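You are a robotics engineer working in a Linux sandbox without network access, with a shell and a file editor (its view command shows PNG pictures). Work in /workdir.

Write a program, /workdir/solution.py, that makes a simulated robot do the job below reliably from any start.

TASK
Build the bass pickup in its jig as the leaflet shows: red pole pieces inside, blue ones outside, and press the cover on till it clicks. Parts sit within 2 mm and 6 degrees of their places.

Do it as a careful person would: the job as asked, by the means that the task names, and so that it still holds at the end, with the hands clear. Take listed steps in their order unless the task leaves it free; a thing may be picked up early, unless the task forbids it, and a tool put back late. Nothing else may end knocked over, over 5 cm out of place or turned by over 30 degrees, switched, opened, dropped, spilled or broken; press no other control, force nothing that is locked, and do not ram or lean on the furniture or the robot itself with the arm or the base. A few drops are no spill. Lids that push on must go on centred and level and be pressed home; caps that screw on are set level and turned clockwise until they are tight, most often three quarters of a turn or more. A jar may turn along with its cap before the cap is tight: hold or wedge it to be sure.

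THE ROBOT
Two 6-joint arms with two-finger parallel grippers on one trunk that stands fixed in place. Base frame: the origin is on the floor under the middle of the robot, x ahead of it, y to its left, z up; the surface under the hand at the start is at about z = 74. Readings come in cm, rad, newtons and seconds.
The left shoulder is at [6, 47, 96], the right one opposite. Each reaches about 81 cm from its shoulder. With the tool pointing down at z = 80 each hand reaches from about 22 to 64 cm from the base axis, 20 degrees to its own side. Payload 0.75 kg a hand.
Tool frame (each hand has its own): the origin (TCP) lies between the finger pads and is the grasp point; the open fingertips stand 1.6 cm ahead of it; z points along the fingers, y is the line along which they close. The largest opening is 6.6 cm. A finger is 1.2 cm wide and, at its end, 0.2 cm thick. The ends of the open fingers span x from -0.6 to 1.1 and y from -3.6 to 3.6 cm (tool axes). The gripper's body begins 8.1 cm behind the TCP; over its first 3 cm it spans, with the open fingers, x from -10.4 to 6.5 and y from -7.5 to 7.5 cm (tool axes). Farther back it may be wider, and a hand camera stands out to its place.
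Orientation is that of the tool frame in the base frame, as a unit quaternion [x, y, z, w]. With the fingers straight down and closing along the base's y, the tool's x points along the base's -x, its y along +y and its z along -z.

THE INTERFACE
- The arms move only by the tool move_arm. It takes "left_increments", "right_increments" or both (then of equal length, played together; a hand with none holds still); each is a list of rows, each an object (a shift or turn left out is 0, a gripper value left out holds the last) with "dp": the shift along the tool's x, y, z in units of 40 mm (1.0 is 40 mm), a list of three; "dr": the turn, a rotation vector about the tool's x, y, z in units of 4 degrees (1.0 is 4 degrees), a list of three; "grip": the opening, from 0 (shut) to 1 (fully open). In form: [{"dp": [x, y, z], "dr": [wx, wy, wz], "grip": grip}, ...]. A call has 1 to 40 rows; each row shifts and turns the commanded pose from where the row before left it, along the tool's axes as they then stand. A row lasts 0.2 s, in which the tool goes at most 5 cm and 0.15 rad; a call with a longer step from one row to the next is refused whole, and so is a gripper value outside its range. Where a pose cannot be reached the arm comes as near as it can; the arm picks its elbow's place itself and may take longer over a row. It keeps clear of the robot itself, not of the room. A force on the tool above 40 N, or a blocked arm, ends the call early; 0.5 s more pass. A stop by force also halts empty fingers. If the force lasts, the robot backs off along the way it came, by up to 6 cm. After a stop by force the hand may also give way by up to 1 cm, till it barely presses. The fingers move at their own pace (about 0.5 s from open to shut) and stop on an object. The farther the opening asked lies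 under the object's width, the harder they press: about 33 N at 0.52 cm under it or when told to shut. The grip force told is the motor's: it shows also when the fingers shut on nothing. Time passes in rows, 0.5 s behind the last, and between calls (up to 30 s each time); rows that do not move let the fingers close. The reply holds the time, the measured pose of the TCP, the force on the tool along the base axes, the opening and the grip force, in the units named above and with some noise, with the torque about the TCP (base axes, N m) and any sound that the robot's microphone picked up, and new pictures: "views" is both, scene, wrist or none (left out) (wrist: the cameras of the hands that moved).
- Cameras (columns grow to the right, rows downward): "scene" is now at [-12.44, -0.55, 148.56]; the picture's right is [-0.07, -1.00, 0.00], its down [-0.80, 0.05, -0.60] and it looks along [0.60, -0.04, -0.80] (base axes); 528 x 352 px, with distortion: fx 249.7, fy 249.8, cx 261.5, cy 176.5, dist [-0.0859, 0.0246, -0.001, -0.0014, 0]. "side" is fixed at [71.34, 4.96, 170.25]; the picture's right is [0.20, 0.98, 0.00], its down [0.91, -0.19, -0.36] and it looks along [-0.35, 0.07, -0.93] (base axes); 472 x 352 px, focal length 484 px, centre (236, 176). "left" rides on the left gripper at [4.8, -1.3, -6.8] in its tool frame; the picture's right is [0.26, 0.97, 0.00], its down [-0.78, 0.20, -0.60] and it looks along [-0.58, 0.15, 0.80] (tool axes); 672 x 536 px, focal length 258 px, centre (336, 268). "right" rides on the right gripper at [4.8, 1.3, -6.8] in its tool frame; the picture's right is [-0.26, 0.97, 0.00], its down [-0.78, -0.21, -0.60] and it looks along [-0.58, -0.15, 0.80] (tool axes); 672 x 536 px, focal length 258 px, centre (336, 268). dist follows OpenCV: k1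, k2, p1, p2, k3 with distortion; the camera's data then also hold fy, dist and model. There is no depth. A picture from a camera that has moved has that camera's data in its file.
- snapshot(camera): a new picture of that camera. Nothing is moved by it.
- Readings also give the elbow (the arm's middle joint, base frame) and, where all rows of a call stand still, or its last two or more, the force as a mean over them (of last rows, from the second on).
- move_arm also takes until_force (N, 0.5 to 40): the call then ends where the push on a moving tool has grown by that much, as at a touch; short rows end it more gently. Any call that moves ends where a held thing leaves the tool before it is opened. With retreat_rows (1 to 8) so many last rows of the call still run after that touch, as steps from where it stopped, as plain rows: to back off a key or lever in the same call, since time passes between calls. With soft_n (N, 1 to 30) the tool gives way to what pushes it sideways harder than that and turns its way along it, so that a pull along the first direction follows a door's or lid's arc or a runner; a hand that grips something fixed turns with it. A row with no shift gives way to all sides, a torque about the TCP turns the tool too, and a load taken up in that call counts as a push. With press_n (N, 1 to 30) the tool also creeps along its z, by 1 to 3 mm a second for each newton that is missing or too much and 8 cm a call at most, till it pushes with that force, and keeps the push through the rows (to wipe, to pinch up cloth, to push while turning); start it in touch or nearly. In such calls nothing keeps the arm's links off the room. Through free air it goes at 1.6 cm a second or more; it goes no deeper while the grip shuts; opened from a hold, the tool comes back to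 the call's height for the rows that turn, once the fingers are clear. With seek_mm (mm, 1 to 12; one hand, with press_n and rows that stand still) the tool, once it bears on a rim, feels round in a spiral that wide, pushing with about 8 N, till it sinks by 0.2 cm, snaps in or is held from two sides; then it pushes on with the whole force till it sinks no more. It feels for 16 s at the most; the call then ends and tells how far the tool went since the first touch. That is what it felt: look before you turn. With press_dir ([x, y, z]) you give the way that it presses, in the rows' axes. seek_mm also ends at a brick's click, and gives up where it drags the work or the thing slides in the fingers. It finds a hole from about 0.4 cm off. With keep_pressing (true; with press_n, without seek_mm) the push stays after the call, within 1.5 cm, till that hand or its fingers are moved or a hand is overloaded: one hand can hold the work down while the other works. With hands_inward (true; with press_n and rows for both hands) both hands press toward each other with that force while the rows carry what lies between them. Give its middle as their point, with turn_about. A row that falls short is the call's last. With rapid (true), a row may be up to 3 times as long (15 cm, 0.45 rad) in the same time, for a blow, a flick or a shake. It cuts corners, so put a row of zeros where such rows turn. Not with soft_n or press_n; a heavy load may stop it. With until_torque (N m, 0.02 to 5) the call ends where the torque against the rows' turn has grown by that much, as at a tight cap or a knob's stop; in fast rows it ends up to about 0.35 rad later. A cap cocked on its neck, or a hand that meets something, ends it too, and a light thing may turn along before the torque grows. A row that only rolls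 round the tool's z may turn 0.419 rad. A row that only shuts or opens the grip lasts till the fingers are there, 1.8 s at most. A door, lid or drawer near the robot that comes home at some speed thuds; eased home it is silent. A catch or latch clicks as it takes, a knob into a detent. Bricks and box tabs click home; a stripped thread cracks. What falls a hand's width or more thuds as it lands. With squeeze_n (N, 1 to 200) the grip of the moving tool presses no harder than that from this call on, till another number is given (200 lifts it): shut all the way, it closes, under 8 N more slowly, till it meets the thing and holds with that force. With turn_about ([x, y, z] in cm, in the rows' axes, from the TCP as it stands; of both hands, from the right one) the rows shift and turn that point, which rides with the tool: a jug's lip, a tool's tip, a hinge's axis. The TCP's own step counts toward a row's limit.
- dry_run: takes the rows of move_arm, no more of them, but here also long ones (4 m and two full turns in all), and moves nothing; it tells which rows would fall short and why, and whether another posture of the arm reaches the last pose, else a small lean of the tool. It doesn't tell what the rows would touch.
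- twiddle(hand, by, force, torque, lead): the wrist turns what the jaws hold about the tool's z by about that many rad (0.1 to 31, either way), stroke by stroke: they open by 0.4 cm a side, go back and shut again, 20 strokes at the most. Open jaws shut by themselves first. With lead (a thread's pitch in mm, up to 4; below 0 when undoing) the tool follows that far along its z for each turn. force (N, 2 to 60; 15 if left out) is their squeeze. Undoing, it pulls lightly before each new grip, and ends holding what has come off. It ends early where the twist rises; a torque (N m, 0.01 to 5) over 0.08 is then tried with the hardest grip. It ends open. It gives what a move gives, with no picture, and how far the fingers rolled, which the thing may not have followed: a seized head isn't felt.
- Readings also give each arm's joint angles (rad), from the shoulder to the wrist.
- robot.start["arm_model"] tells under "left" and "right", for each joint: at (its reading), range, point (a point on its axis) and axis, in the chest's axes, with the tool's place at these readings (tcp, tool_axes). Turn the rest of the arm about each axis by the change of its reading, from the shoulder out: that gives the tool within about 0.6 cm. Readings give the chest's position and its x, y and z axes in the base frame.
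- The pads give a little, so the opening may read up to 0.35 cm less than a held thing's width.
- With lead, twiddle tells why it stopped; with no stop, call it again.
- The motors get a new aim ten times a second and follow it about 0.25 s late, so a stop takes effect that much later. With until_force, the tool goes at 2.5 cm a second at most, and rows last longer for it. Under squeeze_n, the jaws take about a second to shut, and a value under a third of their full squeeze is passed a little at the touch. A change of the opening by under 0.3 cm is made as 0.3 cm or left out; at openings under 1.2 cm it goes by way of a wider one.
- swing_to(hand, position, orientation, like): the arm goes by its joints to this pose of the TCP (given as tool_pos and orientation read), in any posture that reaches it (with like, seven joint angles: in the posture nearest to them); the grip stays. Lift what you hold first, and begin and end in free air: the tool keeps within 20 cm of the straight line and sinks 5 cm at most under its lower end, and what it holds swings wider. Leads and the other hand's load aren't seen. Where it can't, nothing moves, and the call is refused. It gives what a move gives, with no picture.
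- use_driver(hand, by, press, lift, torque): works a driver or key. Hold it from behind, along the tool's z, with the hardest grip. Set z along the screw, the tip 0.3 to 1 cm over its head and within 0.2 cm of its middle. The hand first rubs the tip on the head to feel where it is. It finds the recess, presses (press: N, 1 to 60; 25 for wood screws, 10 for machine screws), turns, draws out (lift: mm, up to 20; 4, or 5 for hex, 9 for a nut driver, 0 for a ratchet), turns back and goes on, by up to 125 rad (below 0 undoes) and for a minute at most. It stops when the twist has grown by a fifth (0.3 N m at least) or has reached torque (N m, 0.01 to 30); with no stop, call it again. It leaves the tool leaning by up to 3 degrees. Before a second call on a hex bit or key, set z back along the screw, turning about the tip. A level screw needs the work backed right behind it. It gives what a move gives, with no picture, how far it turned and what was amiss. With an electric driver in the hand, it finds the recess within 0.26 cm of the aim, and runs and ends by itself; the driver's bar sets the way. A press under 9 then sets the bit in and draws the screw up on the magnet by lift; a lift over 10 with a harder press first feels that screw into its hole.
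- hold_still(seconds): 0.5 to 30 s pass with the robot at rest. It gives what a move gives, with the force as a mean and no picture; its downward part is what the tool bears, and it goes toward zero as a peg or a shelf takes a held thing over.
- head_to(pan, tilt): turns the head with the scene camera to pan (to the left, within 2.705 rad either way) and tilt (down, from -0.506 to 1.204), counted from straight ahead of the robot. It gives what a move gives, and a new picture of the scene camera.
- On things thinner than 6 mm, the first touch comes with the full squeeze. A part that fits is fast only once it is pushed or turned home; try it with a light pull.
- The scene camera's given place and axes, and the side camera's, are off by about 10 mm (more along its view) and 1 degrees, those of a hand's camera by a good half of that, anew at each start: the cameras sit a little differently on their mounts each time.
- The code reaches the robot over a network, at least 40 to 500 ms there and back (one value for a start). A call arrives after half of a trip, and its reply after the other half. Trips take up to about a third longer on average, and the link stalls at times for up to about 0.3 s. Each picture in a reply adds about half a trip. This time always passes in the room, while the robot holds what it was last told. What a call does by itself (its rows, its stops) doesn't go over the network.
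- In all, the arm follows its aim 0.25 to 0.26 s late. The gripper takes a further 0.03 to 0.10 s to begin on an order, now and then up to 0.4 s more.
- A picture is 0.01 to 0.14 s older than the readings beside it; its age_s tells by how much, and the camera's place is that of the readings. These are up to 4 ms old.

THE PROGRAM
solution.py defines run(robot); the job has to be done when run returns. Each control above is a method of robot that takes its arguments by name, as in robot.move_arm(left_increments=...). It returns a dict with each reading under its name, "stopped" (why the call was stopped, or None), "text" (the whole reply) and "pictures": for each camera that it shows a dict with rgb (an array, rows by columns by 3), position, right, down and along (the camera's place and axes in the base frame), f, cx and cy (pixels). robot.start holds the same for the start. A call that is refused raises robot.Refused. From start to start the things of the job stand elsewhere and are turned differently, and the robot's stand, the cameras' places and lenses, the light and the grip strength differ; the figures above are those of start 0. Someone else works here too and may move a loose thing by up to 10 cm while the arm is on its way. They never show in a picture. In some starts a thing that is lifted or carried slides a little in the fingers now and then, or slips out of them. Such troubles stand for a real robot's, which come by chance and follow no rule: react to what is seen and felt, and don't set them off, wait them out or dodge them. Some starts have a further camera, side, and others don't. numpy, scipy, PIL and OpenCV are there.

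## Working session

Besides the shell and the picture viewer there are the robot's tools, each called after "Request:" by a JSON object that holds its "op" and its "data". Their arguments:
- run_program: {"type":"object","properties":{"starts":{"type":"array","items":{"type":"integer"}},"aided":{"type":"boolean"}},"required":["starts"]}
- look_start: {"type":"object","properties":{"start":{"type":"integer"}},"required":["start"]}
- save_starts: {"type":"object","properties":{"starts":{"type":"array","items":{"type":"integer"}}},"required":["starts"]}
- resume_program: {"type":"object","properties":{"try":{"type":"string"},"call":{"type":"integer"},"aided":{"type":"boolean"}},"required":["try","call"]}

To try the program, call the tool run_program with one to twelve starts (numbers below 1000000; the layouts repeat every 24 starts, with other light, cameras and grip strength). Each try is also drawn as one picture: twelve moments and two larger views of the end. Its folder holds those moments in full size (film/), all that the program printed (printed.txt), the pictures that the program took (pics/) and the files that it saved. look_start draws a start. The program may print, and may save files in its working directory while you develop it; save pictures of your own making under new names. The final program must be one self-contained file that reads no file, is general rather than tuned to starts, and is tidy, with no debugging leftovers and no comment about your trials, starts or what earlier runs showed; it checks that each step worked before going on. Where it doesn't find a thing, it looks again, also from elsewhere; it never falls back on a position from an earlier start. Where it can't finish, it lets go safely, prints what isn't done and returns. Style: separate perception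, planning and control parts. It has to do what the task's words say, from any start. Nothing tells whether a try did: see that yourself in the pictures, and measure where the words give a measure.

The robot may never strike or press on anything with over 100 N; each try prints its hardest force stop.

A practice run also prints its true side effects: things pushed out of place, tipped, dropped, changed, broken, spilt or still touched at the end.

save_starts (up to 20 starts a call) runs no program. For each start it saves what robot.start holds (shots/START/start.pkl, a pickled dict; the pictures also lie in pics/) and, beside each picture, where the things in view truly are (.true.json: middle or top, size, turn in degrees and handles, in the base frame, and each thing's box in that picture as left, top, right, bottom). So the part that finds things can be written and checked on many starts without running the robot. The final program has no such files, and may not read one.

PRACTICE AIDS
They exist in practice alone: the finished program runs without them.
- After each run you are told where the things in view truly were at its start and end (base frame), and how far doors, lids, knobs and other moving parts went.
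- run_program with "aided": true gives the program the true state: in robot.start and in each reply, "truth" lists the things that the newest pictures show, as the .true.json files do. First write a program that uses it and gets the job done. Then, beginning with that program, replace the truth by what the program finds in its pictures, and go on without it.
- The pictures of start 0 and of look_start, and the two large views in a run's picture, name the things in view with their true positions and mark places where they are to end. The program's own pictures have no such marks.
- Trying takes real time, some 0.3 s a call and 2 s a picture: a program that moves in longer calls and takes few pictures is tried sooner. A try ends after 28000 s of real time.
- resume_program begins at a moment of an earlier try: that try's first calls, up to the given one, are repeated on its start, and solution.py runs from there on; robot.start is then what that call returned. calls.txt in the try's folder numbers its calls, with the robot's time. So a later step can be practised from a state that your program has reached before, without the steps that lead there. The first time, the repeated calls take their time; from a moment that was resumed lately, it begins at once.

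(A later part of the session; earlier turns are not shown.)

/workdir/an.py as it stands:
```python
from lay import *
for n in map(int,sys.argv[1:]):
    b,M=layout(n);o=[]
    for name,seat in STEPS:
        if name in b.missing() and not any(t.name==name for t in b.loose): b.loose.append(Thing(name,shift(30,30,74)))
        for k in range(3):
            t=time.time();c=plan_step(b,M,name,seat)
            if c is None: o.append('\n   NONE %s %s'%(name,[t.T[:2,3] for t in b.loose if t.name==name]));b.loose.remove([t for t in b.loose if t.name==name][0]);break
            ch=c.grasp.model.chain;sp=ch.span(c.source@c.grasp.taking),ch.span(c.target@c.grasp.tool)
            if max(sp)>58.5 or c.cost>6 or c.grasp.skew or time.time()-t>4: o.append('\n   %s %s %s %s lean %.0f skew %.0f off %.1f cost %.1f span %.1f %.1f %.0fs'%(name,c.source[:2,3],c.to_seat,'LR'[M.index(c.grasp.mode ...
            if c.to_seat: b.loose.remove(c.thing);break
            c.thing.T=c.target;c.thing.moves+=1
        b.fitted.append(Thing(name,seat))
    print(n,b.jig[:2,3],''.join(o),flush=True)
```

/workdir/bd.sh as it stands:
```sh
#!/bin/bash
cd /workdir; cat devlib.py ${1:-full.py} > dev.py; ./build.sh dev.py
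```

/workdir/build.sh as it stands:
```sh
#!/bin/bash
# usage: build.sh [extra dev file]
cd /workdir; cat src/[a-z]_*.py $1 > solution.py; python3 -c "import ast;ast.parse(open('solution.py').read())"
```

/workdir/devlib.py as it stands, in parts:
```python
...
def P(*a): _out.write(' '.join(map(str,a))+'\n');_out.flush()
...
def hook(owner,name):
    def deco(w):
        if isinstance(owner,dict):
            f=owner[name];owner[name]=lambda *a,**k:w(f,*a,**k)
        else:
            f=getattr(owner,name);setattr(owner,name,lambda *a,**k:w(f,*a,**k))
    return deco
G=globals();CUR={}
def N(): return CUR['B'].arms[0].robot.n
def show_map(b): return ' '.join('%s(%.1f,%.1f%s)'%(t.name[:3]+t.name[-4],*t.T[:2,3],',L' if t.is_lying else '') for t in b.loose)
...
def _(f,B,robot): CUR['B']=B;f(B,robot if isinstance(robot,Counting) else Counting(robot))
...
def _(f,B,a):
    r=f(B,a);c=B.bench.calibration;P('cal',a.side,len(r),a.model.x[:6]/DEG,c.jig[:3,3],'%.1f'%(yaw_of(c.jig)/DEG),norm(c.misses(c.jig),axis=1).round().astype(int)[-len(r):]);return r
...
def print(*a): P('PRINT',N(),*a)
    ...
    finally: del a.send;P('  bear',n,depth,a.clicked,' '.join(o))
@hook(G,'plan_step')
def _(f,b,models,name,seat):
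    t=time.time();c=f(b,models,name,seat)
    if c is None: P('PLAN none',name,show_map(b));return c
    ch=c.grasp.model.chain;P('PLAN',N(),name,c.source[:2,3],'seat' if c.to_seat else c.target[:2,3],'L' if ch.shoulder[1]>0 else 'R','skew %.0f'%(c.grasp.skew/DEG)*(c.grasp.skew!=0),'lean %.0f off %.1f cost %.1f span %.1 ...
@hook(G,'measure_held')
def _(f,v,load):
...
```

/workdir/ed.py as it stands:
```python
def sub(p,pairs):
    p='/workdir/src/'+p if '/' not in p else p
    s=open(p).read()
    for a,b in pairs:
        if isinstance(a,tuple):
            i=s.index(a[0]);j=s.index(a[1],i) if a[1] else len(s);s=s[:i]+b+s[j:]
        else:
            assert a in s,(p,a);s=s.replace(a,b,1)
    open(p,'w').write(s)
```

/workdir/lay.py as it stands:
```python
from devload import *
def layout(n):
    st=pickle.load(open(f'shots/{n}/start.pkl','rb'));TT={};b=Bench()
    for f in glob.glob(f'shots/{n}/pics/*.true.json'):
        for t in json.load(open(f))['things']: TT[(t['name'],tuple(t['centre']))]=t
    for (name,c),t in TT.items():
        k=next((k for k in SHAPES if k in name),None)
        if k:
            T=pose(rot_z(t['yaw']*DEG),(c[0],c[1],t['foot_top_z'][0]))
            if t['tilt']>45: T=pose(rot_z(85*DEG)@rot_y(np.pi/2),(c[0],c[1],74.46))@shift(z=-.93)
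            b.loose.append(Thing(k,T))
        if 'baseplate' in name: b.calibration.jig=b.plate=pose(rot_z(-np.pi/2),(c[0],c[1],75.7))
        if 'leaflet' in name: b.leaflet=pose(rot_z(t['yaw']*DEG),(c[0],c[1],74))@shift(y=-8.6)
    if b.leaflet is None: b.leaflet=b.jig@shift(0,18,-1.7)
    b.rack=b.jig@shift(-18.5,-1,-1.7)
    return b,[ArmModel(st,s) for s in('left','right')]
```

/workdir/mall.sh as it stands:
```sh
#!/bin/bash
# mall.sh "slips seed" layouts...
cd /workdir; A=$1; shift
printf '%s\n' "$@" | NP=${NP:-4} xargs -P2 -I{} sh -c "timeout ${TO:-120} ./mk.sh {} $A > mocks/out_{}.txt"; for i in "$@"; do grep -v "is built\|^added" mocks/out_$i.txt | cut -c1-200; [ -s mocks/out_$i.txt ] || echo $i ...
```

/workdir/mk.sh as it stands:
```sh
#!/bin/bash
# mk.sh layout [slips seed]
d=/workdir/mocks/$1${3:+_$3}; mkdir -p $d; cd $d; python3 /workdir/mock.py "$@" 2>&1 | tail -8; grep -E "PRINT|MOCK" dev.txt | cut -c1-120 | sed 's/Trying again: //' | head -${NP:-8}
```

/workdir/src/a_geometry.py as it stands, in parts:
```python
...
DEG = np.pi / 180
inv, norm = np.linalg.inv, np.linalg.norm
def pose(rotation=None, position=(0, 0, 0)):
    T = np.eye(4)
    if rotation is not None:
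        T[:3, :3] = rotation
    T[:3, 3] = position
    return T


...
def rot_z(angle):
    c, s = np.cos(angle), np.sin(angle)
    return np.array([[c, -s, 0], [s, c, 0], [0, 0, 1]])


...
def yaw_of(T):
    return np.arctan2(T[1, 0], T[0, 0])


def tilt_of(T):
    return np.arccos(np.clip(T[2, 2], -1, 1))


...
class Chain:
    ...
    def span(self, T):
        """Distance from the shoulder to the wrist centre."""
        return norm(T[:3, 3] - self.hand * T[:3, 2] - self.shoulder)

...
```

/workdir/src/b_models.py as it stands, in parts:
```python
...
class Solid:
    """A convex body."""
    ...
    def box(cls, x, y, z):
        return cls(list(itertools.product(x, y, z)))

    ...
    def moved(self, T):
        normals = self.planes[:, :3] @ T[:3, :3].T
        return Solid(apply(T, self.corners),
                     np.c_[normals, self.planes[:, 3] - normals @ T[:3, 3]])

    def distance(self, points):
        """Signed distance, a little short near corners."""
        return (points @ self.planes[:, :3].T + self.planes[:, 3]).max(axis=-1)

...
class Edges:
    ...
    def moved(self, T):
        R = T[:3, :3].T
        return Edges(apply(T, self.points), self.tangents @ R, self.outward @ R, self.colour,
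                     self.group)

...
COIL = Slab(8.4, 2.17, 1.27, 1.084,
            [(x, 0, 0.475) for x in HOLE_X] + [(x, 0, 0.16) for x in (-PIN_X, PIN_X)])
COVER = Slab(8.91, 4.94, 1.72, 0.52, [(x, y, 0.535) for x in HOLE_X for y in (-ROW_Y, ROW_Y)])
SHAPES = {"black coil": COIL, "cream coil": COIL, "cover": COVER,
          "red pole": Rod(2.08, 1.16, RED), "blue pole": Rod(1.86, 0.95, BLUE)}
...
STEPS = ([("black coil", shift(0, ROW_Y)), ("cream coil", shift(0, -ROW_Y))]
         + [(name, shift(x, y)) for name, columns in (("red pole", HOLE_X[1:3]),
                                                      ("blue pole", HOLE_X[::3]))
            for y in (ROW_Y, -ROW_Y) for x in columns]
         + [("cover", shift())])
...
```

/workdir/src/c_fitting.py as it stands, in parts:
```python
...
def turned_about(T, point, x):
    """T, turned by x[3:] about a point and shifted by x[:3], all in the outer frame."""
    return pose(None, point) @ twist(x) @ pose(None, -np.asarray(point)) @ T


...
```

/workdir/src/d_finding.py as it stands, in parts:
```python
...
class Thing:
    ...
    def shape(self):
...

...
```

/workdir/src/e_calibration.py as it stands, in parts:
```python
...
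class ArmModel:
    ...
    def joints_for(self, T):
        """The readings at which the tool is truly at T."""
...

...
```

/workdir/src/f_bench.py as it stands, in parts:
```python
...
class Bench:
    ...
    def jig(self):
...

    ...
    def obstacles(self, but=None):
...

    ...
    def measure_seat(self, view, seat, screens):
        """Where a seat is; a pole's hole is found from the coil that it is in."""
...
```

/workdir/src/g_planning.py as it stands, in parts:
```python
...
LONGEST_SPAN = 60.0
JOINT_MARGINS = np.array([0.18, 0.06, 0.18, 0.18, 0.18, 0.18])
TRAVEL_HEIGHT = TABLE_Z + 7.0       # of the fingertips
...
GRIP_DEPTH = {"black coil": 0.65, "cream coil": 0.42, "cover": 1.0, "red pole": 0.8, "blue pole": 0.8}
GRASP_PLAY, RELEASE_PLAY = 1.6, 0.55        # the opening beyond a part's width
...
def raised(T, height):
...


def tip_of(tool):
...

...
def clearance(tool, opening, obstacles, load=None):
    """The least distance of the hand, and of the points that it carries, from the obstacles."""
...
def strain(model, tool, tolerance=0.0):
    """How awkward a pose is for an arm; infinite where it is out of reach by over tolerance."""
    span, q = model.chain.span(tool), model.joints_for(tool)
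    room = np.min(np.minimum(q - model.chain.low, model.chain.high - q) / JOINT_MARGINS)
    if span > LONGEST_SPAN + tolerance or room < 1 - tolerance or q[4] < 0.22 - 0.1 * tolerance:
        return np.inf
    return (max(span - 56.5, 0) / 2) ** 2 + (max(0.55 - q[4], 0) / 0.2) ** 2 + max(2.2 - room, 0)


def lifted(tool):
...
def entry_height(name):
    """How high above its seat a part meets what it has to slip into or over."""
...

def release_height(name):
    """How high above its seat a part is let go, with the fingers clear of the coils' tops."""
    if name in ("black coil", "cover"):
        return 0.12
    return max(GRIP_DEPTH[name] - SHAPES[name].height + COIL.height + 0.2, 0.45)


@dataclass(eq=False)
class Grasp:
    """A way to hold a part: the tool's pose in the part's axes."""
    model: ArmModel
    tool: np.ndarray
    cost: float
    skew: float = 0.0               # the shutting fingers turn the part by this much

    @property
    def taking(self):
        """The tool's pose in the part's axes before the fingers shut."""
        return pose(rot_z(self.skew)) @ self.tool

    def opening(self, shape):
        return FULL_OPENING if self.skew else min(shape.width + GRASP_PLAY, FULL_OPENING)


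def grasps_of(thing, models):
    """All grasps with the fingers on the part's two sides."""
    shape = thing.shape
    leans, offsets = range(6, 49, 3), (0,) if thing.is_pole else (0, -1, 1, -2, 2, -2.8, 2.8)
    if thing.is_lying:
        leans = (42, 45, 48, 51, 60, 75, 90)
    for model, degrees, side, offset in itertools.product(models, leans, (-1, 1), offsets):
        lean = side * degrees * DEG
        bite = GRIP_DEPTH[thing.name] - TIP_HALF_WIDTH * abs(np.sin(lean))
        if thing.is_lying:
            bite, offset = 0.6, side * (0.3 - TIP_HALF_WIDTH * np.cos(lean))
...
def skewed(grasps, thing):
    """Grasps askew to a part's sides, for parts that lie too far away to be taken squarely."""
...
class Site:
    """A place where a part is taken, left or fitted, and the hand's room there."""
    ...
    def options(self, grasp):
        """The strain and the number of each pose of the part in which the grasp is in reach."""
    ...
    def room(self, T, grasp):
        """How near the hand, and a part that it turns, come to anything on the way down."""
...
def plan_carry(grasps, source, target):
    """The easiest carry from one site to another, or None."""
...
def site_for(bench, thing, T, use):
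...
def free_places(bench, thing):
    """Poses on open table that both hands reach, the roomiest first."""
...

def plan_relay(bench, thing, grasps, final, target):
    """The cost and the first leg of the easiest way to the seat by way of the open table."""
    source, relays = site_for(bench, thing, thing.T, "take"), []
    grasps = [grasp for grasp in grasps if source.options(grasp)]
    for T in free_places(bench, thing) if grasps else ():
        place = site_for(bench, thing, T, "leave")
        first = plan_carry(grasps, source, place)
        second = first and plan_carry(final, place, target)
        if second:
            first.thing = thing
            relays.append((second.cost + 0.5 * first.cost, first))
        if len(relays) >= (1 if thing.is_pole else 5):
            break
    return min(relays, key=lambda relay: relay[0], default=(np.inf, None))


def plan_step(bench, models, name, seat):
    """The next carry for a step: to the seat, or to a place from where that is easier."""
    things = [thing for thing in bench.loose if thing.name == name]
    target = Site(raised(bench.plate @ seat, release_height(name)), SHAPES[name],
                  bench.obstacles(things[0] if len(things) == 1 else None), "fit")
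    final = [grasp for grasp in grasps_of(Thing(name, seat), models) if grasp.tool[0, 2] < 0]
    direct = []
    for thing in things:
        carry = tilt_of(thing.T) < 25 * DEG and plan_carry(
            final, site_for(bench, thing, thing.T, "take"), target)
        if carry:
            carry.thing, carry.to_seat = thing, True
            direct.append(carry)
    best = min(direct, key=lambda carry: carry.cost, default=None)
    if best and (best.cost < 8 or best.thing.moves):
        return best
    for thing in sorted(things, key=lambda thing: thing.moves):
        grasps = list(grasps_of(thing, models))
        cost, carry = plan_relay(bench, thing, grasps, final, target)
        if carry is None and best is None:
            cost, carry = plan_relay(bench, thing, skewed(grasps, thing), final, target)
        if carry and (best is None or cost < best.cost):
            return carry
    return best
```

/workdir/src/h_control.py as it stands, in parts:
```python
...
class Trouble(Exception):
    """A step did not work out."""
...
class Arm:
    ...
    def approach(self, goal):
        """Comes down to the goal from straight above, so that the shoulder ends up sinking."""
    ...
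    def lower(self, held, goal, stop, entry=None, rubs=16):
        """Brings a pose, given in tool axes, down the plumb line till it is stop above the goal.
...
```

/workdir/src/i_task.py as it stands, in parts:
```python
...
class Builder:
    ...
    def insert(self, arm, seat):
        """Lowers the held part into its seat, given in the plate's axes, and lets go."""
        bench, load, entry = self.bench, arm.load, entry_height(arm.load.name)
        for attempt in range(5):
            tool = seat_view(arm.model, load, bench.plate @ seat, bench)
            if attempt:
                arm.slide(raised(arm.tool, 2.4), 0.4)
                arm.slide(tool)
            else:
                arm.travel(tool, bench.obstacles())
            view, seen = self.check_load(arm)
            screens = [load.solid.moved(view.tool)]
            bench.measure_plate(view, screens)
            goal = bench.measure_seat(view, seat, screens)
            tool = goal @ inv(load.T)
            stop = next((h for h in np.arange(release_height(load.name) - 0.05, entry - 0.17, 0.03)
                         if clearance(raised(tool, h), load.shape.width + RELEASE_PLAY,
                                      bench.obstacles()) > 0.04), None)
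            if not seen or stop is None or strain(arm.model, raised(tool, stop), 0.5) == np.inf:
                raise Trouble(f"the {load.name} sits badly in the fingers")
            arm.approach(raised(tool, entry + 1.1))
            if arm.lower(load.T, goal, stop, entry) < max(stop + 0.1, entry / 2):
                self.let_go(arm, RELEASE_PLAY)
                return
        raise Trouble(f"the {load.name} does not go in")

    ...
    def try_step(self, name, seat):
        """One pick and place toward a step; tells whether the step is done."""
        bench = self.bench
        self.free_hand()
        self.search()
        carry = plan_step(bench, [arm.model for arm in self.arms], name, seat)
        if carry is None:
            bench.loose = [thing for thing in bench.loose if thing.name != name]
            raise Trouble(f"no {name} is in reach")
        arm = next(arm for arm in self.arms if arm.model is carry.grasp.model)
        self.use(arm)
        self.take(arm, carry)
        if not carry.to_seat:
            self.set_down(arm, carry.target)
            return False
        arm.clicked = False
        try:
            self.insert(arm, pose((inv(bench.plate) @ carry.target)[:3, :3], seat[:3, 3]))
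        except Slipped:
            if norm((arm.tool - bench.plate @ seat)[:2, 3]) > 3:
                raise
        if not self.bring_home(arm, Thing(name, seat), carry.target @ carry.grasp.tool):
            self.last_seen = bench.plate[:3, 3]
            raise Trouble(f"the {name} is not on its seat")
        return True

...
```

```bash
cd /workdir && cat mock.py
```

```text
"""Crude offline stand-in for the robot: kinematics, gravity onto supports, flat-shaded pictures."""
import sys,os,json,glob,pickle
os.environ['OMP_NUM_THREADS']=os.environ['OPENBLAS_NUM_THREADS']='1'
exec(compile(open('/workdir/solution.py').read(),'solution.py','exec'))
cv2.setNumThreads(1)
COL={'black coil':(62,60,64),'cream coil':(200,190,165),'cover':(80,80,82),'red pole':(190,70,70),'blue pole':(65,95,165)}
class Mock:
    class Refused(Exception): pass
    def __init__(s,n,slips=0.0,seed=0):
        s.rng=np.random.default_rng(n+seed*100);s.start=pickle.load(open(f'/workdir/shots/{n}/start.pkl','rb'));s.t=0;s.slips=slips
        TT={}
        for f in glob.glob(f'/workdir/shots/{n}/pics/*.true.json'):
            for t in json.load(open(f))['things']: TT[(t['name'],tuple(t['centre']))]=t
        s.things=[];s.leaflet=None
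        for (name,c),t in TT.items():
            k=next((k for k in COL if k in name),None)
            if k:
                T=pose(rot_z(t['yaw']*DEG),(c[0],c[1],t['foot_top_z'][0]))
                if t['tilt']>45: T=pose(rot_z(85*DEG)@rot_y(np.pi/2),(c[0],c[1],74.46))@shift(z=-.93)
                s.things.append(Thing(k,T))
            if 'baseplate' in name: s.jig=pose(rot_z(-np.pi/2),(c[0],c[1],75.7))
            if 'leaflet' in name: s.leaflet=pose(rot_z(t['yaw']*DEG),(c[0],c[1],74))@shift(y=-8.6)
        for k,m in (Counter(n for n,_ in STEPS)-Counter(t.name for t in s.things)).items():
            for i in range(m): s.things.append(Thing(k,shift(60+3*i,-25-4*len(k)%7,74)));sys.stdout.write('added %s\n'%k)
        if s.leaflet is None: s.leaflet=s.jig@shift(0,18,-1.7)
        s.rack=s.jig@shift(-18.5,-1,-1.7);s.seated=[];s.clicked=False;s.hits=set();s.A={}
        s.fix=[b.moved(s.jig) for b in(Solid.box((-7.1,7.1),(-4.3,4.3),(-1.7,-.6)),Solid.box((-5.8,5.8),(-3.7,3.7),(-.6,-.001)))]+[RACK_FLANGE.moved(s.rack),RACK.solid.moved(s.rack)]
        for side in('left','right'):
            m=ArmModel(s.start,side);m.x=s.rng.normal(size=14)*np.r_[.6,.2,.2,2,1.5,1.5,[0]*3,[.4]*3,0,0]*DEG;m.x[6:9]=s.rng.normal(size=3)*.3
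            s.A[side]=dict(m=m,cmd=m.chain.at_start,q=m.chain.inverse(m.chain.at_start),o=6.6,held=None)
    def floor(s,th,T):
        """height by which a part at T has to rise to rest on things"""
        P=apply(T,th.shape.solid.corners);z=74.0;c=apply(T,th.shape.height/2*UP)
        seat=s.seat_of(th,T)
        if seat is not None: return seat[2,3]+(.14 if th.name=='cover' and not s.clicked else 0)-T[2,3]
        for b in s.fix+[t.solid for t in s.things if t is not th and not any(a['held'] and a['held'][0] is t for a in s.A.values())]:
            if b.distance(np.r_[c[:2],b.top-.01])<.05: z=max(z,b.top)
        if th.shape is COIL and norm((T-s.jig)[:2,3])<2: z=max(z,75.7+.9)
        return z-P[:,2].min()
    def seat_of(s,th,T):
        for n,S in STEPS:
            S=s.jig@S
            if n==th.name and norm((S-T)[:2,3])<(.09 if th.is_pole else .2)*(3 if T[2,3]-S[2,3]<entry_height(n)-.15 else 1) and tilt_of(T)<.2: return S if th.is_pole else turned_like(S,T)
    def drop(s,th,tumble=False):
        T=th.T
        seat=s.seat_of(th,T)
        if seat is not None: T=seat;s.seated.append(th)
        elif th.is_pole and(tumble or tilt_of(T)>.4): T=pose(rot_z(s.rng.uniform(0,6.3))@rot_y(np.pi/2),T[:3,3]+np.r_[s.rng.normal(size=2)*2*tumble,0])
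        else: T=pose(rot_z(yaw_of(T)+tumble*s.rng.normal()*.3),T[:3,3]+np.r_[s.rng.normal(size=2)*tumble,0])
        th.T=raised(T,s.floor(th,T))
    def move_arm(s,left_increments=None,right_increments=None):
        side='left' if left_increments else 'right';a=s.A[side];m=a['m'];stopped=None;text=''
        rows=left_increments or right_increments;assert 1<=len(rows)<=40
        for r in rows:
            x=np.r_[np.array(r.get('dp',[0,0,0]))*4,np.array(r.get('dr',[0,0,0]))*4*DEG]
            assert norm(x[:3])<=5 and norm(x[3:])<=.15,x
            a['cmd']=a['cmd']@twist(x);qc=m.chain.inverse(a['cmd'])+s.rng.normal(size=6)*.0005*any(x[3:]);s.t+=.2
            lever=m.chain.gravity_levers(qc)[0];mid=np.array([0,16-30*lever,2,0,-2,0])/1000;half=np.array([3,6+11*abs(lever),6,2,3,2])/1000
            q=np.clip(a.get('free',a['q']),qc-mid-half,qc-mid+half);a['free']=q;up=0
            tool=m.tool(q)
            if a['held']: up=s.floor(a['held'][0],tool@a['held'][1])
            elif a['o']<.1:
                p=apply(tool,PRESSING_CORNER)
                for t in s.seated:
                    if t.solid.distance(np.r_[p[:2],t.solid.top-.01])<0: up=max(up,t.solid.top-p[2])
                cov=[t for t in s.seated if t.name=='cover']
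                if cov and up>2.5 and not s.clicked: s.clicked=True;text='sound: a click';cov[0].T=raised(cov[0].T,-.14)
            if up>0: q=m.joints_for(raised(tool,up))
            a['q']=q;tool=m.tool(q)
            if a['held']: a['held'][0].T=tool@a['held'][1]
            if 'grip' in r:
                o=r['grip']*6.6
                if a['held'] and o>a['o']: th=a['held'][0];a['held']=None;s.drop(th)
                if not a['held']:
                    if o<a['o']:
                        for t in s.things:
                            if t not in s.seated and t.solid.distance(apply(tool,[TIP+(x,0,-z) for x in(-.5,0,.5) for z in(0,.4)])).min()<.05+.6*(not t.is_pole)*(abs(tool[:3,1]@t.T[:3,0])>.1) and o<t.shape.width<a['o']:
                                H=inv(tool)@t.T
                                if not t.is_pole: H=H@pose(rot_z(-np.arctan(H[1,0]/H[1,1])))
                                H[1,3]-=apply(H,t.shape.height/2*UP)[1];a['held']=(t,H);o=t.shape.width-.1
                    a['o']=o
            for t in [t for t in s.things if not(a['held'] and a['held'][0] is t)]:
                if norm(t.middle-tool[:3,3])<14 and a['o']>.1 and clearance(tool,a['o'],[t.solid])<-.12: s.hits.add('%s@%s'%(t.name,t.T[:2,3].round()))
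            if clearance(tool,a['o'],[TABLE,LEAFLET.solid.moved(s.leaflet)]+s.fix)<-.15: s.hits.add('fixture@%s'%tool[:3,3].round(-1))
            if a['held'] and tip_of(tool)[2]>79 and s.rng.random()<s.slips:
                th=a['held'][0];a['held']=None;a['o']=0;s.drop(th,True);stopped='the held thing left the tool';P('MOCK dropped',th.name,th.T[:3,3]);break
        s.t+=.6
        out=dict(time_s=s.t,stopped=stopped,text=text)
        for k,b in s.A.items():
            T=b['m'].chain.forward(b['q']);out.update({k+'_tool_pos':T[:3,3],k+'_orientation':Rotation.from_matrix(T[:3,:3]).as_quat(),k+'_gripper_width':b['o'],k+'_contact_force':np.zeros(3)})
        return out
    def snapshot(s,camera):
        a=s.A[camera];m=a['m'];tool=m.tool(a['q']);cam=m.camera(tool,a['o']+(PAD_GIVE if a['held'] else 0));K=2
        im=np.full((536*K,672*K,3),125,np.uint8)
        def poly(Pn,c):
            d=(Pn-cam.eye)@cam.T[:3,2]-.3
            if (d<=0).all(): return
            if (d<=0).any(): Pn=np.array(list(Pn[d>0])+[Pn[i]+(Pn[j]-Pn[i])*d[i]/(d[i]-d[j]) for i in np.flatnonzero(d>0) for j in np.flatnonzero(d<=0)])
            u=np.clip((cam.project(Pn)+.5)*K-.5,-9000,9000);cv2.fillConvexPoly(im,cv2.convexHull((u*16).round().astype(np.int32)),[int(v) for v in c],cv2.LINE_8,4)
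        def slab(sh,T,c,holes,hc):
            if sh.height>.01: poly(apply(T,sh.solid.corners),np.array(c)*.6)
            poly(apply(T,sh.rim[0]+sh.height*UP),c)
            for x,y,r in holes: poly(apply(T,circle(r,16,x,y)[0]+sh.height*UP),hc)
        poly(apply(s.leaflet,LEAFLET.solid.corners),(190,190,190))
        poly(s.fix[0].corners,(165,165,168));poly(s.fix[1].corners,(180,180,184));poly(s.fix[2].corners,(150,110,70))
        slab(RACK,s.rack,(190,145,95),[(x,y,.52) for x in(-4.5,-1.5,1.5,4.5) for y in(-2.2,2.2)],(60,45,30));slab(PLATE,s.jig,(200,170,80),[],0)
        covered=any(t.name=='cover' for t in s.seated)
        fingers=lambda:[poly(f.corners,(45,45,45)) for f in cam.screens];held=a['held'] and a['held'][0]
        for t in sorted(s.things,key=lambda t:(t is held,t.solid.top)):
            if t is held and t.is_pole: fingers()
            if t.is_pole:
                sh=t.shape;z0=0 if t not in s.seated else COVER.height if covered else COIL.height
                if z0<sh.band: poly(apply(t.T,np.vstack([sh.ring[0]+z0*UP,sh.ring[0]+sh.band*UP])),(92,92,95))
                poly(apply(t.T,np.vstack([sh.ring[0]+max(z0,sh.band)*UP,sh.ring[0]+sh.height*UP])),COL[t.name])
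            elif t.shape is COIL: slab(COIL,t.T,COL[t.name],[(x,0,.475) for x in HOLE_X]+[(x,0,.16) for x in(-PIN_X,PIN_X)],(130,120,100))
            else: slab(COVER,t.T,COL[t.name],[(x,y,.535) for x in HOLE_X for y in(-ROW_Y,ROW_Y)],(30,30,30))
        if not(held and held.is_pole): fingers()
        im=cv2.GaussianBlur(cv2.resize(im,(672,536),interpolation=cv2.INTER_AREA).astype(np.float32),(0,0),.6)+s.rng.normal(size=(536,672,1))*2
        C=m.chain.forward(a['q'])@m.given_mount;L=m.lens
        return dict(pictures={camera:dict(rgb=im.clip(0,255).astype(np.uint8),position=C[:3,3],right=C[:3,0],down=C[:3,1],along=C[:3,2],f=L['f'],cx=L['cx'],cy=L['cy'])})
if __name__=='__main__':
    n=int(sys.argv[1]);R=Mock(n,float(sys.argv[2]) if len(sys.argv)>2 else 0,int(sys.argv[3]) if len(sys.argv)>3 else 0)
    run(R);sys.stdout.write('%d seated %d click %s t %.0f cpu %.0f hits %s\n'%(n,len(R.seated),R.clicked,R.t,time.process_time(),sorted(R.hits)))
```

```bash
cd /workdir && ./bd.sh && cat > an2.py <<'E'
from lay import *
b,M=layout(20)
print(b.jig[:3,3],[ (t.name,t.T[:2,3]) for t in b.loose if not t.is_pole], b.leaflet[:3,3],yaw_of(b.leaflet)/DEG)
for name,seat in (STEPS[0],STEPS[-1]):
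    if name=='cover':
        b.fitted=[Thing(n,s) for n,s in STEPS[:-1]];b.loose=[t for t in b.loose if t.name=='cover']
    target=Site(raised(b.plate@seat,release_height(name)),SHAPES[name],b.obstacles(),'fit')
    rows=[]
    for g in grasps_of(Thing(name,seat),M):
        for T in target.poses:
            tool=T@g.tool;sp=g.model.chain.span(tool)
            if sp<60.8: rows.append((sp,g.model.chain.span(lifted(tool)),np.arcsin(g.tool[0,2])/DEG,tip_of(g.tool)[0],M.index(g.model),strain(g.model,tool),target.room(T,g),g.model.joints_for(tool)))
    for r in sorted(rows,key=lambda r:r[0])[:10]: print(name,'span %.2f lifted %.2f lean %.0f off %.1f arm %d strain %.1f room %.2f'%r[:7],r[7])
print(M[0].chain.low,M[0].chain.high,M[0].chain.shoulder)
E
python3 an2.py
```

```text
[ 57.00   0.00  75.70] [('cream coil', array([ 55.70, -15.40])), ('black coil', array([38.00, -0.30])), ('cover', array([ 52.50, -26.20]))] [ 75.00   0.00  74.00] -90.0
black coil span 59.34 lifted 59.14 lean -48 off 2.8 arm 0 strain inf room 0.24 [-0.49  1.26  0.60 -0.88  1.02 -1.68]
black coil span 59.36 lifted 59.16 lean -48 off 2.8 arm 1 strain inf room 0.69 [ 0.49  1.26  0.60  0.88  1.02  1.68]
black coil span 59.52 lifted 59.35 lean 48 off -2.8 arm 0 strain inf room 0.69 [-0.50  1.26  0.57 -0.87  1.03  1.44]
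black coil span 59.54 lifted 59.38 lean 48 off -2.8 arm 1 strain inf room 0.69 [ 0.50  1.27  0.57  0.87  1.03 -1.43]
black coil span 59.64 lifted 59.50 lean -45 off 2.8 arm 0 strain inf room 0.69 [-0.50  1.27  0.55 -0.80  1.04 -1.75]
black coil span 59.67 lifted 59.52 lean -45 off 2.8 arm 1 strain inf room 0.69 [ 0.50  1.27  0.54  0.80  1.04  1.75]
black coil span 59.72 lifted 59.52 lean -48 off 2.0 arm 0 strain inf room 0.24 [-0.50  1.29  0.53 -0.86  1.03 -1.72]
black coil span 59.74 lifted 59.54 lean -48 off 2.0 arm 1 strain inf room 0.57 [ 0.50  1.29  0.53  0.86  1.03  1.72]
black coil span 59.85 lifted 59.74 lean 45 off -2.8 arm 0 strain inf room 0.69 [-0.51  1.28  0.51 -0.79  1.06  1.36]
black coil span 59.87 lifted 59.76 lean 45 off -2.8 arm 1 strain inf room 0.69 [ 0.51  1.28  0.50  0.79  1.06 -1.36]
cover span 58.33 lifted 58.13 lean -48 off 2.8 arm 0 strain inf room 0.34 [-0.50  1.19  0.74 -0.92  0.96 -1.62]
cover span 58.36 lifted 58.16 lean -48 off 2.8 arm 1 strain inf room 0.52 [ 0.50  1.19  0.74  0.92  0.97  1.62]
cover span 58.52 lifted 58.35 lean 48 off -2.8 arm 0 strain inf room 0.52 [-0.51  1.19  0.72 -0.90  0.97  1.50]
cover span 58.54 lifted 58.38 lean 48 off -2.8 arm 1 strain inf room 0.52 [ 0.51  1.19  0.72  0.90  0.97 -1.50]
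cover span 58.64 lifted 58.50 lean -45 off 2.8 arm 0 strain inf room 0.52 [-0.51  1.19  0.70 -0.83  0.98 -1.69]
cover span 58.66 lifted 58.52 lean -45 off 2.8 arm 1 strain inf room 0.52 [ 0.51  1.19  0.70  0.83  0.98  1.69]
cover span 58.72 lifted 58.52 lean -48 off 2.0 arm 0 strain inf room 0.34 [-0.51  1.21  0.69 -0.90  0.97 -1.65]
cover span 58.74 lifted 58.55 lean -48 off 2.0 arm 1 strain inf room 0.52 [ 0.51  1.21  0.69  0.90  0.97  1.65]
cover span 58.85 lifted 58.75 lean 45 off -2.8 arm 0 strain inf room 0.52 [-0.52  1.20  0.68 -0.82  0.99  1.42]
cover span 58.88 lifted 58.77 lean 45 off -2.8 arm 1 strain inf room 0.52 [ 0.52  1.20  0.67  0.82  0.99 -1.42]
[-3.05 -1.82  0.03 -3.05 -1.83 -3.05] [ 3.05  1.22  3.11  3.05  2.20  3.05] [  6.01  47.01  96.01]
```

```bash
cd /workdir && grep -h "^cal" runs/02[34]*/dev.txt | cut -c1-80; cat > an2.py <<'E'
from lay import *
b,M=layout(15)
th=[t for t in b.loose if t.T[0,3]>63][0];print(th.name,th.T[:3,3],b.leaflet[:3,3],yaw_of(b.leaflet)/DEG)
for fitted in (0,6):
    b.fitted=[Thing(n,s) for n,s in STEPS[:fitted]]
    s=site_for(b,th,th.T,'take');rows=[]
    for g in grasps_of(th,M):
        for T in s.poses:
            tool=T@g.tool;sp=g.model.chain.span(tool)
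            if sp<60.8: rows.append((g.model.joints_for(tool)[1],sp,np.arcsin(g.tool[0,2])/DEG,yaw_of(T)/DEG,M.index(g.model),strain(g.model,tool),s.room(T,g),g.model.joints_for(tool)))
    for r in [r for r in sorted(rows,key=lambda r:r[0]) if r[6]>0.03][:6]: print(fitted,'q1 %.3f span %.2f lean %.0f yaw %.0f arm %d strain %.1f room %.2f'%r[:7],r[7])
E
python3 an2.py
```

```text
cal left 10 [ 0.00 -0.01 -0.01 -3.68 -1.47 -1.66] [56.72  3.52 75.70] -91.2 [5 3
cal right 9 [-0.51 -0.09  0.07 -1.98  2.01 -1.97] [57.02  3.93 75.70] -90.9 [2 1
cal left 9 [ 0.00  0.21 -0.31  0.66 -0.98  0.50] [52.68  0.32 75.70] -89.8 [1 1 
cal right 9 [-2.42 -0.75  0.58  5.79  0.09 -2.72] [52.25 -0.05 75.70] -90.5 [1 3
cal left 9 [-0.00 -0.11  0.20 -1.39  1.71  0.02] [55.95 -0.52 75.70] -90.5 [1 2 
cal right 9 [ 1.20  0.03  0.08 -1.88 -1.30 -3.60] [56.91  0.45 75.70] -89.2 [1 2
cal left 9 [ 0.00  0.23 -0.22  5.48 -2.66  0.53] [54.29 11.93 75.70] -88.1 [1 1 
cal right 9 [-1.33 -0.44  0.59  2.14 -0.03 -0.44] [52.59  9.67 75.70] -90.6 [1 2
black coil [ 66.80  18.80  74.00] [ 75.00   5.00  74.00] -90.0
```

```bash
cd /workdir && sed -i 's/if t.T\[0,3\]>63\]/if t.T[0,3]>63 and t.is_pole]/' an2.py && python3 an2.py; python3 - <<'E'
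import sys;sys.path.insert(0,'/workdir')
from lay import *
for n in range(24):
    b,M=layout(n);print(n,b.jig[:2,3],[(t.name[:3]+t.name[-4],*t.T[:2,3].round()) for t in b.loose if min(norm((t.T[:2,3]-m.chain.shoulder[:2])) for m in M)>65])
E
```

```text
red pole [ 63.80  25.60  74.00] [ 75.00   5.00  74.00] -90.0
0 q1 0.799 span 46.83 lean 45 yaw -19 arm 0 strain inf room 1.07 [-0.36  0.80  1.57  2.11  0.02 -2.13]
0 q1 0.799 span 46.40 lean -45 yaw 161 arm 0 strain inf room 0.52 [-0.36  0.80  1.59  2.60  0.04  0.52]
0 q1 0.800 span 47.12 lean -42 yaw 161 arm 0 strain inf room 0.62 [-0.36  0.80  1.56  0.36  0.06  2.76]
0 q1 0.800 span 46.14 lean 48 yaw -19 arm 0 strain inf room 0.96 [-0.36  0.80  1.61  2.92  0.10 -2.94]
0 q1 0.801 span 47.59 lean 42 yaw -19 arm 0 strain inf room 1.17 [-0.36  0.80  1.53  0.25  0.08 -0.27]
0 q1 0.803 span 45.74 lean -48 yaw 161 arm 0 strain inf room 0.44 [-0.36  0.80  1.63  2.96  0.13  0.16]
6 q1 0.799 span 46.83 lean 45 yaw -19 arm 0 strain inf room 1.07 [-0.36  0.80  1.57  2.11  0.02 -2.13]
6 q1 0.799 span 46.40 lean -45 yaw 161 arm 0 strain inf room 0.52 [-0.36  0.80  1.59  2.60  0.04  0.52]
6 q1 0.800 span 47.12 lean -42 yaw 161 arm 0 strain inf room 0.62 [-0.36  0.80  1.56  0.36  0.06  2.76]
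6 q1 0.800 span 46.14 lean 48 yaw -19 arm 0 strain inf room 0.96 [-0.36  0.80  1.61  2.92  0.10 -2.94]
6 q1 0.801 span 47.59 lean 42 yaw -19 arm 0 strain inf room 1.17 [-0.36  0.80  1.53  0.25  0.08 -0.27]
6 q1 0.803 span 45.74 lean -48 yaw 161 arm 0 strain inf room 0.44 [-0.36  0.80  1.63  2.96  0.13  0.16]
0 [ 52.00  10.00] []
1 [ 52.00  10.00] [('crec', np.float64(57.0), np.float64(-5.0))]
2 [ 52.00  10.00] [('blac', np.float64(60.0), np.float64(-1.0)), ('blup', np.float64(63.0), np.float64(6.0)), ('blup', np.float64(66.0), np.float64(15.0))]
3 [ 52.00   0.00] [('redp', np.float64(58.0), np.float64(6.0))]
4 [ 52.00   5.00] []
5 [ 52.00   0.00] [('redp', np.float64(60.0), np.float64(4.0))]
6 [ 52.00  10.00] []
7 [ 52.00  10.00] [('crec', np.float64(62.0), np.float64(13.0)), ('redp', np.float64(60.0), np.float64(3.0)), ('blup', np.float64(53.0), np.float64(-0.0))]
8 [ 52.00   5.00] [('redp', np.float64(60.0), np.float64(6.0)), ('blup', np.float64(61.0), np.float64(10.0))]
9 [ 52.00   0.00] [('redp', np.float64(64.0), np.float64(16.0)), ('blup', np.float64(70.0), np.float64(18.0))]
10 [ 52.00   0.00] []
11 [ 52.00  10.00] []
12 [ 52.00   0.00] [('blac', np.float64(63.0), np.float64(-3.0)), ('redp', np.float64(62.0), np.float64(5.0))]
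13 [ 52.00   0.00] []
14 [ 52.00   0.00] [('redp', np.float64(61.0), np.float64(-9.0)), ('blup', np.float64(60.0), np.float64(10.0))]
15 [ 57.00   5.00] [('blac', np.float64(67.0), np.float64(19.0)), ('blup', np.float64(64.0), np.float64(3.0))]
16 [ 52.00   0.00] [('blup', np.float64(69.0), np.float64(22.0))]
17 [ 52.00   0.00] [('blup', np.float64(60.0), np.float64(8.0))]
18 [ 52.00  10.00] [('redp', np.float64(54.0), np.float64(-1.0))]
19 [ 52.00   0.00] [('redp', np.float64(63.0), np.float64(-3.0)), ('blup', np.float64(62.0), np.float64(5.0))]
20 [ 57.00   0.00] []
21 [ 52.00   0.00] [('redp', np.float64(62.0), np.float64(-7.0))]
22 [ 52.00   0.00] []
23 [ 52.00   0.00] [('blup', np.float64(62.0), np.float64(7.0))]
```

```bash
cd /workdir && sed -i 's/if t.T\[0,3\]>63 and t.is_pole\]/if t.T[0,3]>63 and t.is_pole and t.T[1,3]<9]/' an2.py && python3 an2.py
```

```text
blue pole [ 64.30   3.20  74.00] [ 75.00   5.00  74.00] -90.0
0 q1 1.157 span 57.45 lean 48 yaw -42 arm 0 strain 2.7 room 0.42 [-0.62  1.16  0.84 -0.27  0.32  0.33]
0 q1 1.165 span 57.71 lean -45 yaw 138 arm 0 strain inf room 0.04 [-0.62  1.16  0.81 -0.21  0.39 -2.87]
0 q1 1.168 span 57.67 lean 48 yaw -27 arm 0 strain inf room 0.52 [-0.69  1.17  0.82  0.47  0.37 -0.59]
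0 q1 1.176 span 57.93 lean -45 yaw 153 arm 0 strain inf room 0.13 [-0.69  1.18  0.79  0.38  0.43  2.64]
0 q1 1.181 span 58.16 lean 45 yaw -42 arm 0 strain inf room 0.48 [-0.62  1.18  0.76 -0.19  0.42  0.26]
0 q1 1.193 span 58.36 lean 45 yaw -27 arm 0 strain inf room 0.55 [-0.69  1.19  0.74  0.35  0.46 -0.47]
6 q1 1.229 span 59.12 lean 42 yaw -27 arm 0 strain inf room 0.09 [-0.69  1.23  0.64  0.27  0.57 -0.39]
6 q1 1.288 span 59.92 lean 39 yaw -27 arm 0 strain inf room 0.34 [-0.68  1.29  0.49  0.21  0.70 -0.32]
6 q1 1.301 span 59.81 lean 45 yaw -12 arm 0 strain inf room 0.14 [-0.75  1.30  0.52  0.60  0.71 -0.88]
6 q1 1.385 span 60.47 lean 42 yaw -12 arm 0 strain inf room 0.32 [-0.74  1.38  0.32  0.48  0.84 -0.75]
6 q1 1.424 span 60.77 lean 36 yaw -27 arm 0 strain inf room 0.28 [-0.68  1.42  0.20  0.15  0.91 -0.26]
6 q1 1.424 span 60.61 lean 36 yaw -42 arm 0 strain inf room 0.08 [-0.63  1.42  0.20 -0.08  0.90  0.14]
```

```bash
cd /workdir && cat > e1.py <<'E'
from ed import sub
sub('g_planning.py',[
("JOINT_MARGINS = np.array([0.18, 0.06,","JOINT_MARGINS = np.array([0.18, 0.04,"),
("+ max(2.2 - room, 0)\n","+ max(2.6 - room, 0)\n"),
(("def release_height(name):","@dataclass(eq=False)\nclass Grasp"),'''def release_height(name):
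    """How high above its seat a part is let go, with the fingers clear of the coils' tops."""
    if name in ("black coil", "cover"):
        return 0.12
    return max(GRIP_DEPTH[name] - SHAPES[name].height + COIL.height + 0.2, 0.45)


def seatings(name, seat, plate):
    """Each pose in which a part can enter its seat, and the height at which to let it go.

    The level one comes first. Tipping a part toward the robot shortens the reach; it is then
    let go as soon as it is caught.
    """
    yield seat, release_height(name)
    for degrees in {COIL: (3, 6, 8), COVER: (2, 4)}.get(SHAPES[name], ()):
        yield (turned_about(seat, seat[:3, 3], np.r_[0, 0, 0, degrees * DEG * plate[:3, 0]]),
               max(release_height(name), entry_height(name) - 2.4 / degrees))


def plan_seating(model, load, seat, bench):
    """The pose and the height at which to let a held part go over its seat, or None."""
    opening, entry = load.shape.width + RELEASE_PLAY, entry_height(load.name)
    for tolerance in (0, 0.5):
        for goal, lowest in seatings(load.name, seat, bench.plate):
            for height in np.arange(lowest - 0.05, entry - 0.17, 0.03):
                tool = raised(goal, height) @ inv(load.T)
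                if strain(model, tool, tolerance) == np.inf:
                    break
                if clearance(tool, opening, bench.obstacles()) > 0.04:
                    return goal, height
    return None


'''),
(("def plan_relay(",None),'''def plan_relay(bench, thing, grasps, final, target):
    """The cost and the first leg of the easiest way to the seat by way of the open table."""
    source, relays = site_for(bench, thing, thing.T, "take"), []
    grasps = [grasp for grasp in grasps if source.options(grasp)]
    for T in free_places(bench, thing) if grasps else ():
        place = site_for(bench, thing, T, "leave")
        first = plan_carry(grasps, source, place)
        second = first and plan_carry(final, place, target)
        if second:
            first.thing = thing
            relays.append((second.cost + 0.5 * first.cost, first))
        if len(relays) >= (1 if thing.is_pole else 5):
            break
    return min(relays, key=lambda relay: relay[0], default=(np.inf, None))


def plan_way(bench, models, things, T):
    """The next carry that brings one of some like things to T, or to where that is easier."""
    target = Site(T, things[0].shape, bench.obstacles(things[0] if len(things) == 1 else None), "fit")
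    final = [grasp for grasp in grasps_of(Thing(things[0].name, T), models)
             if grasp.tool[0, 2] < 0 and target.options(grasp)]
    direct = []
    for thing in things:
        carry = tilt_of(thing.T) < 25 * DEG and plan_carry(
            final, site_for(bench, thing, thing.T, "take"), target)
        if carry:
            carry.thing, carry.to_seat = thing, True
            direct.append(carry)
    best = min(direct, key=lambda carry: carry.cost, default=None)
    if not final or best and (best.cost < 8 or best.thing.moves):
        return best
    for thing in sorted(things, key=lambda thing: thing.moves):
        grasps = list(grasps_of(thing, models))
        cost, carry = plan_relay(bench, thing, grasps, final, target)
        if carry is None and best is None:
            cost, carry = plan_relay(bench, thing, skewed(grasps, thing), final, target)
        if carry and (best is None or cost < best.cost):
            return carry
    return best


def plan_step(bench, models, name, seat):
    """The next carry for a step of the leaflet, or None."""
    things = [thing for thing in bench.loose if thing.name == name]
    for T, height in seatings(name, bench.plate @ seat, bench.plate) if things else ():
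        carry = plan_way(bench, models, things, raised(T, height))
        if carry:
            return carry
    return None


def plan_clearing(bench, models):
    """A carry that brings out a pole that the filled jig would put out of reach, or None."""
    filled = Solid.box((-4.3, 4.3), (-2.3, 2.3), (0, 2.1)).moved(bench.jig)
    for thing in bench.loose:
        if thing.is_pole and not thing.moves and filled.distance(thing.middle) < 16:
            grasps = list(grasps_of(thing, models))
            later = Site(thing.T, thing.shape, bench.obstacles(thing) + [filled], "take")
            if all(later.best(grasp)[0] > 5 for grasp in grasps):
                source = site_for(bench, thing, thing.T, "take")
                for T in free_places(bench, thing):
                    carry = plan_carry(grasps, source, site_for(bench, thing, T, "leave"))
                    if carry:
                        carry.thing = thing
                        return carry
    return None
''')])
sub('i_task.py',[
(("            goal = bench.measure_seat(view, seat, screens)","            if arm.lower(load.T, goal, stop"),'''            seating = plan_seating(arm.model, load, bench.measure_seat(view, seat, screens), bench)
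            if not seen or seating is None:
                raise Trouble(f"the {load.name} sits badly in the fingers")
            goal, stop = seating
            arm.approach(raised(goal, entry + 1.1) @ inv(load.T))
'''),
("        carry = plan_step(bench, [arm.model for arm in self.arms], name, seat)\n",
"""        models = [arm.model for arm in self.arms]
        carry = (not bench.fitted and plan_clearing(bench, models)
                 or plan_step(bench, models, name, seat))
"""),
("self.insert(arm, pose((inv(bench.plate) @ carry.target)[:3, :3], seat[:3, 3]))","self.insert(arm, pose(rot_z(yaw_of(inv(bench.plate) @ carry.target)), seat[:3, 3]))"),
])
E
python3 e1.py && python3 - <<'E'
import re
s=open('/workdir/an.py').read()
s=s.replace("c=plan_step(b,M,name,seat)","c=(not b.fitted and plan_clearing(b,M)) or plan_step(b,M,name,seat)").replace("if max(sp)>58.5","if max(sp)>58.5 or c.thing.name!=name or tilt_of(c.target)>.01").replace("%(name,c.source","%(c.thing.name+' tilt %.0f q1 %.2f %.2f'%(tilt_of(c.target)/DEG,c.grasp.model.joints_for(c.source@c.grasp.taking)[1],c.grasp.model.joints_for(c.target@c.grasp.tool)[1]),c.source").replace("range(3)","range(5)")
open('/workdir/an.py','w').write(s)
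s=open('/workdir/devlib.py').read()
s=s.replace("@hook(G,'plan_step')\ndef _(f,b,models,name,seat):\n    t=time.time();c=f(b,models,name,seat)\n    if c is None: P('PLAN none',name,show_map(b));return c\n","@hook(G,'plan_clearing')\n@hook(G,'plan_step')\ndef _(f,b,models,name='clearing',*seat):\n    t=time.time();c=f(b,models,*((name,*seat) if seat else ()))\n    if c is None: seat and P('PLAN none',name,show_map(b));return c\n")
s=s.replace("        if isinstance(owner,dict):\n            f=owner[name];owner[name]=lambda *a,**k:w(f,*a,**k)\n        else:\n            f=getattr(owner,name);setattr(owner,name,lambda *a,**k:w(f,*a,**k))\n","        if isinstance(owner,dict):\n            f=owner[name];owner[name]=lambda *a,**k:w(f,*a,**k)\n        else:\n            f=getattr(owner,name);setattr(owner,name,lambda *a,**k:w(f,*a,**k))\n        return w\n")
s=s.replace("@hook(G,'measure_held')","@hook(G,'plan_seating')\ndef _(f,m,load,seat,b):\n    r=f(m,load,seat,b)\n    if r is None or tilt_of(r[0])>.01: P('  seating',r and (tilt_of(r[0])/DEG,r[1]))\n    return r\n@hook(G,'measure_held')")
open('/workdir/devlib.py','w').write(s)
E
./bd.sh; export OMP_NUM_THREADS=1; (python3 an.py 20 15 0 1 2 3 4 5 6 7 8 9 > o1.txt 2>&1 & python3 an.py 10 11 12 13 14 16 17 18 19 21 22 23 > o2.txt 2>&1; wait); cat o1.txt o2.txt
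```

```text
20 [ 57.00   0.00] 
   black coil tilt 6 q1 0.95 1.16 [38.00 -0.30] True L lean -45 skew 0 off 2.8 cost 7.4 span 51.8 58.2 0s
   cream coil tilt 0 q1 1.03 1.14 [36.00 -6.00] True L lean -45 skew 0 off 2.0 cost 8.4 span 54.5 58.0 0s
   cover tilt 2 q1 0.62 1.16 [ 52.50 -26.20] True R lean -45 skew 0 off 2.8 cost 7.5 span 36.3 58.2 0s
15 [ 57.00   5.00] 
   blue pole tilt 0 q1 1.18 0.87 [ 64.30   3.20] False L lean 45 skew 0 off 0.0 cost 6.8 span 58.2 49.6 0s
   black coil tilt 0 q1 1.12 0.88 [ 66.80  18.80] False L lean -39 skew 20 off 1.0 cost 5.4 span 57.2 50.5 0s
0 [ 52.00  10.00] 
1 [ 52.00  10.00] 
2 [ 52.00  10.00] 
3 [ 52.00   0.00] 
   red pole tilt 0 q1 1.11 1.11 [ 58.30   6.00] True L lean -27 skew 0 off 0.0 cost 3.1 span 57.9 58.7 1s
4 [ 52.00   5.00] 
5 [ 52.00   0.00] 
6 [ 52.00  10.00] 
7 [ 52.00  10.00] 
   cream coil tilt 0 q1 1.18 0.79 [ 61.50  12.70] False L lean -39 skew 28 off 2.0 cost 11.4 span 58.4 46.9 1s
8 [ 52.00   5.00] 
   cream coil tilt 0 q1 0.65 1.11 [ 52.60 -21.50] True R lean -45 skew 0 off 1.0 cost 7.0 span 38.0 57.3 0s
   cover tilt 0 q1 1.08 1.13 [ 39.40   5.70] True L lean -12 skew 0 off 0.0 cost 2.7 span 57.9 59.1 0s
9 [ 52.00   0.00] 
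   black coil tilt 0 q1 0.62 1.13 [ 54.20 -23.40] True R lean -27 skew 0 off 2.0 cost 6.5 span 41.8 58.7 0s
10 [ 52.00   0.00] 
   cream coil tilt 0 q1 1.12 0.83 [ 62.10 -20.50] False R lean -30 skew -12 off 0.0 cost 2.6 span 57.8 50.1 2s
11 [ 52.00  10.00] 
12 [ 52.00   0.00] 
13 [ 52.00   0.00] 
   red pole tilt 0 q1 0.81 1.11 [ 57.10  17.90] True L lean -27 skew 0 off 0.0 cost 2.6 span 49.9 58.7 1s
14 [ 52.00   0.00] 
16 [ 52.00   0.00] 
17 [ 52.00   0.00] 
18 [ 52.00  10.00] 
   black coil tilt 0 q1 1.11 0.92 [ 55.80 -12.30] False R lean -27 skew -12 off 0.0 cost 2.3 span 57.7 53.2 1s
19 [ 52.00   0.00] 
21 [ 52.00   0.00] 
22 [ 52.00   0.00] 
23 [ 52.00   0.00] 
```

```bash
cd /workdir && TO=200 ./mall.sh "" 20 15 7 10; grep -E "PLAN|seating" mocks/20/dev.txt | cut -c1-150 | head -8
```

```text
20 seated 11 click True t 891 cpu 27 hits []
15 seated 11 click True t 961 cpu 30 hits []
7 seated 11 click True t 776 cpu 29 hits []
10 seated 11 click True t 840 cpu 34 hits []
PLAN 56 black coil [38.06 -0.27] seat L  lean -45 off 2.0 cost 6.6 span 51.9 58.5 (0.1s)
  seating (np.float64(5.99999994291643), np.float64(0.45))
PLAN 96 cream coil [ 55.63 -15.45] [36.00 -6.00] R  lean -15 off 0.0 cost 0.4 span 53.4 56.7 (0.7s)
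PLAN 129 cream coil [36.06 -5.93] seat L  lean -45 off 2.0 cost 8.1 span 54.5 58.0 (0.2s)
PLAN 167 red pole [43.07  5.44] seat L  lean -36 off 0.0 cost 1.8 span 53.2 57.4 (0.1s)
PLAN 211 red pole [48.61 -9.02] seat R  lean -36 off 0.0 cost 1.9 span 54.5 57.4 (0.2s)
PLAN 257 red pole [45.28  0.34] seat L  lean -33 off 0.0 cost 1.4 span 55.0 56.4 (0.1s)
PLAN 301 red pole [66.96 26.45] seat L  lean -39 off 0.0 cost 4.9 span 54.8 57.4 (0.3s)
```

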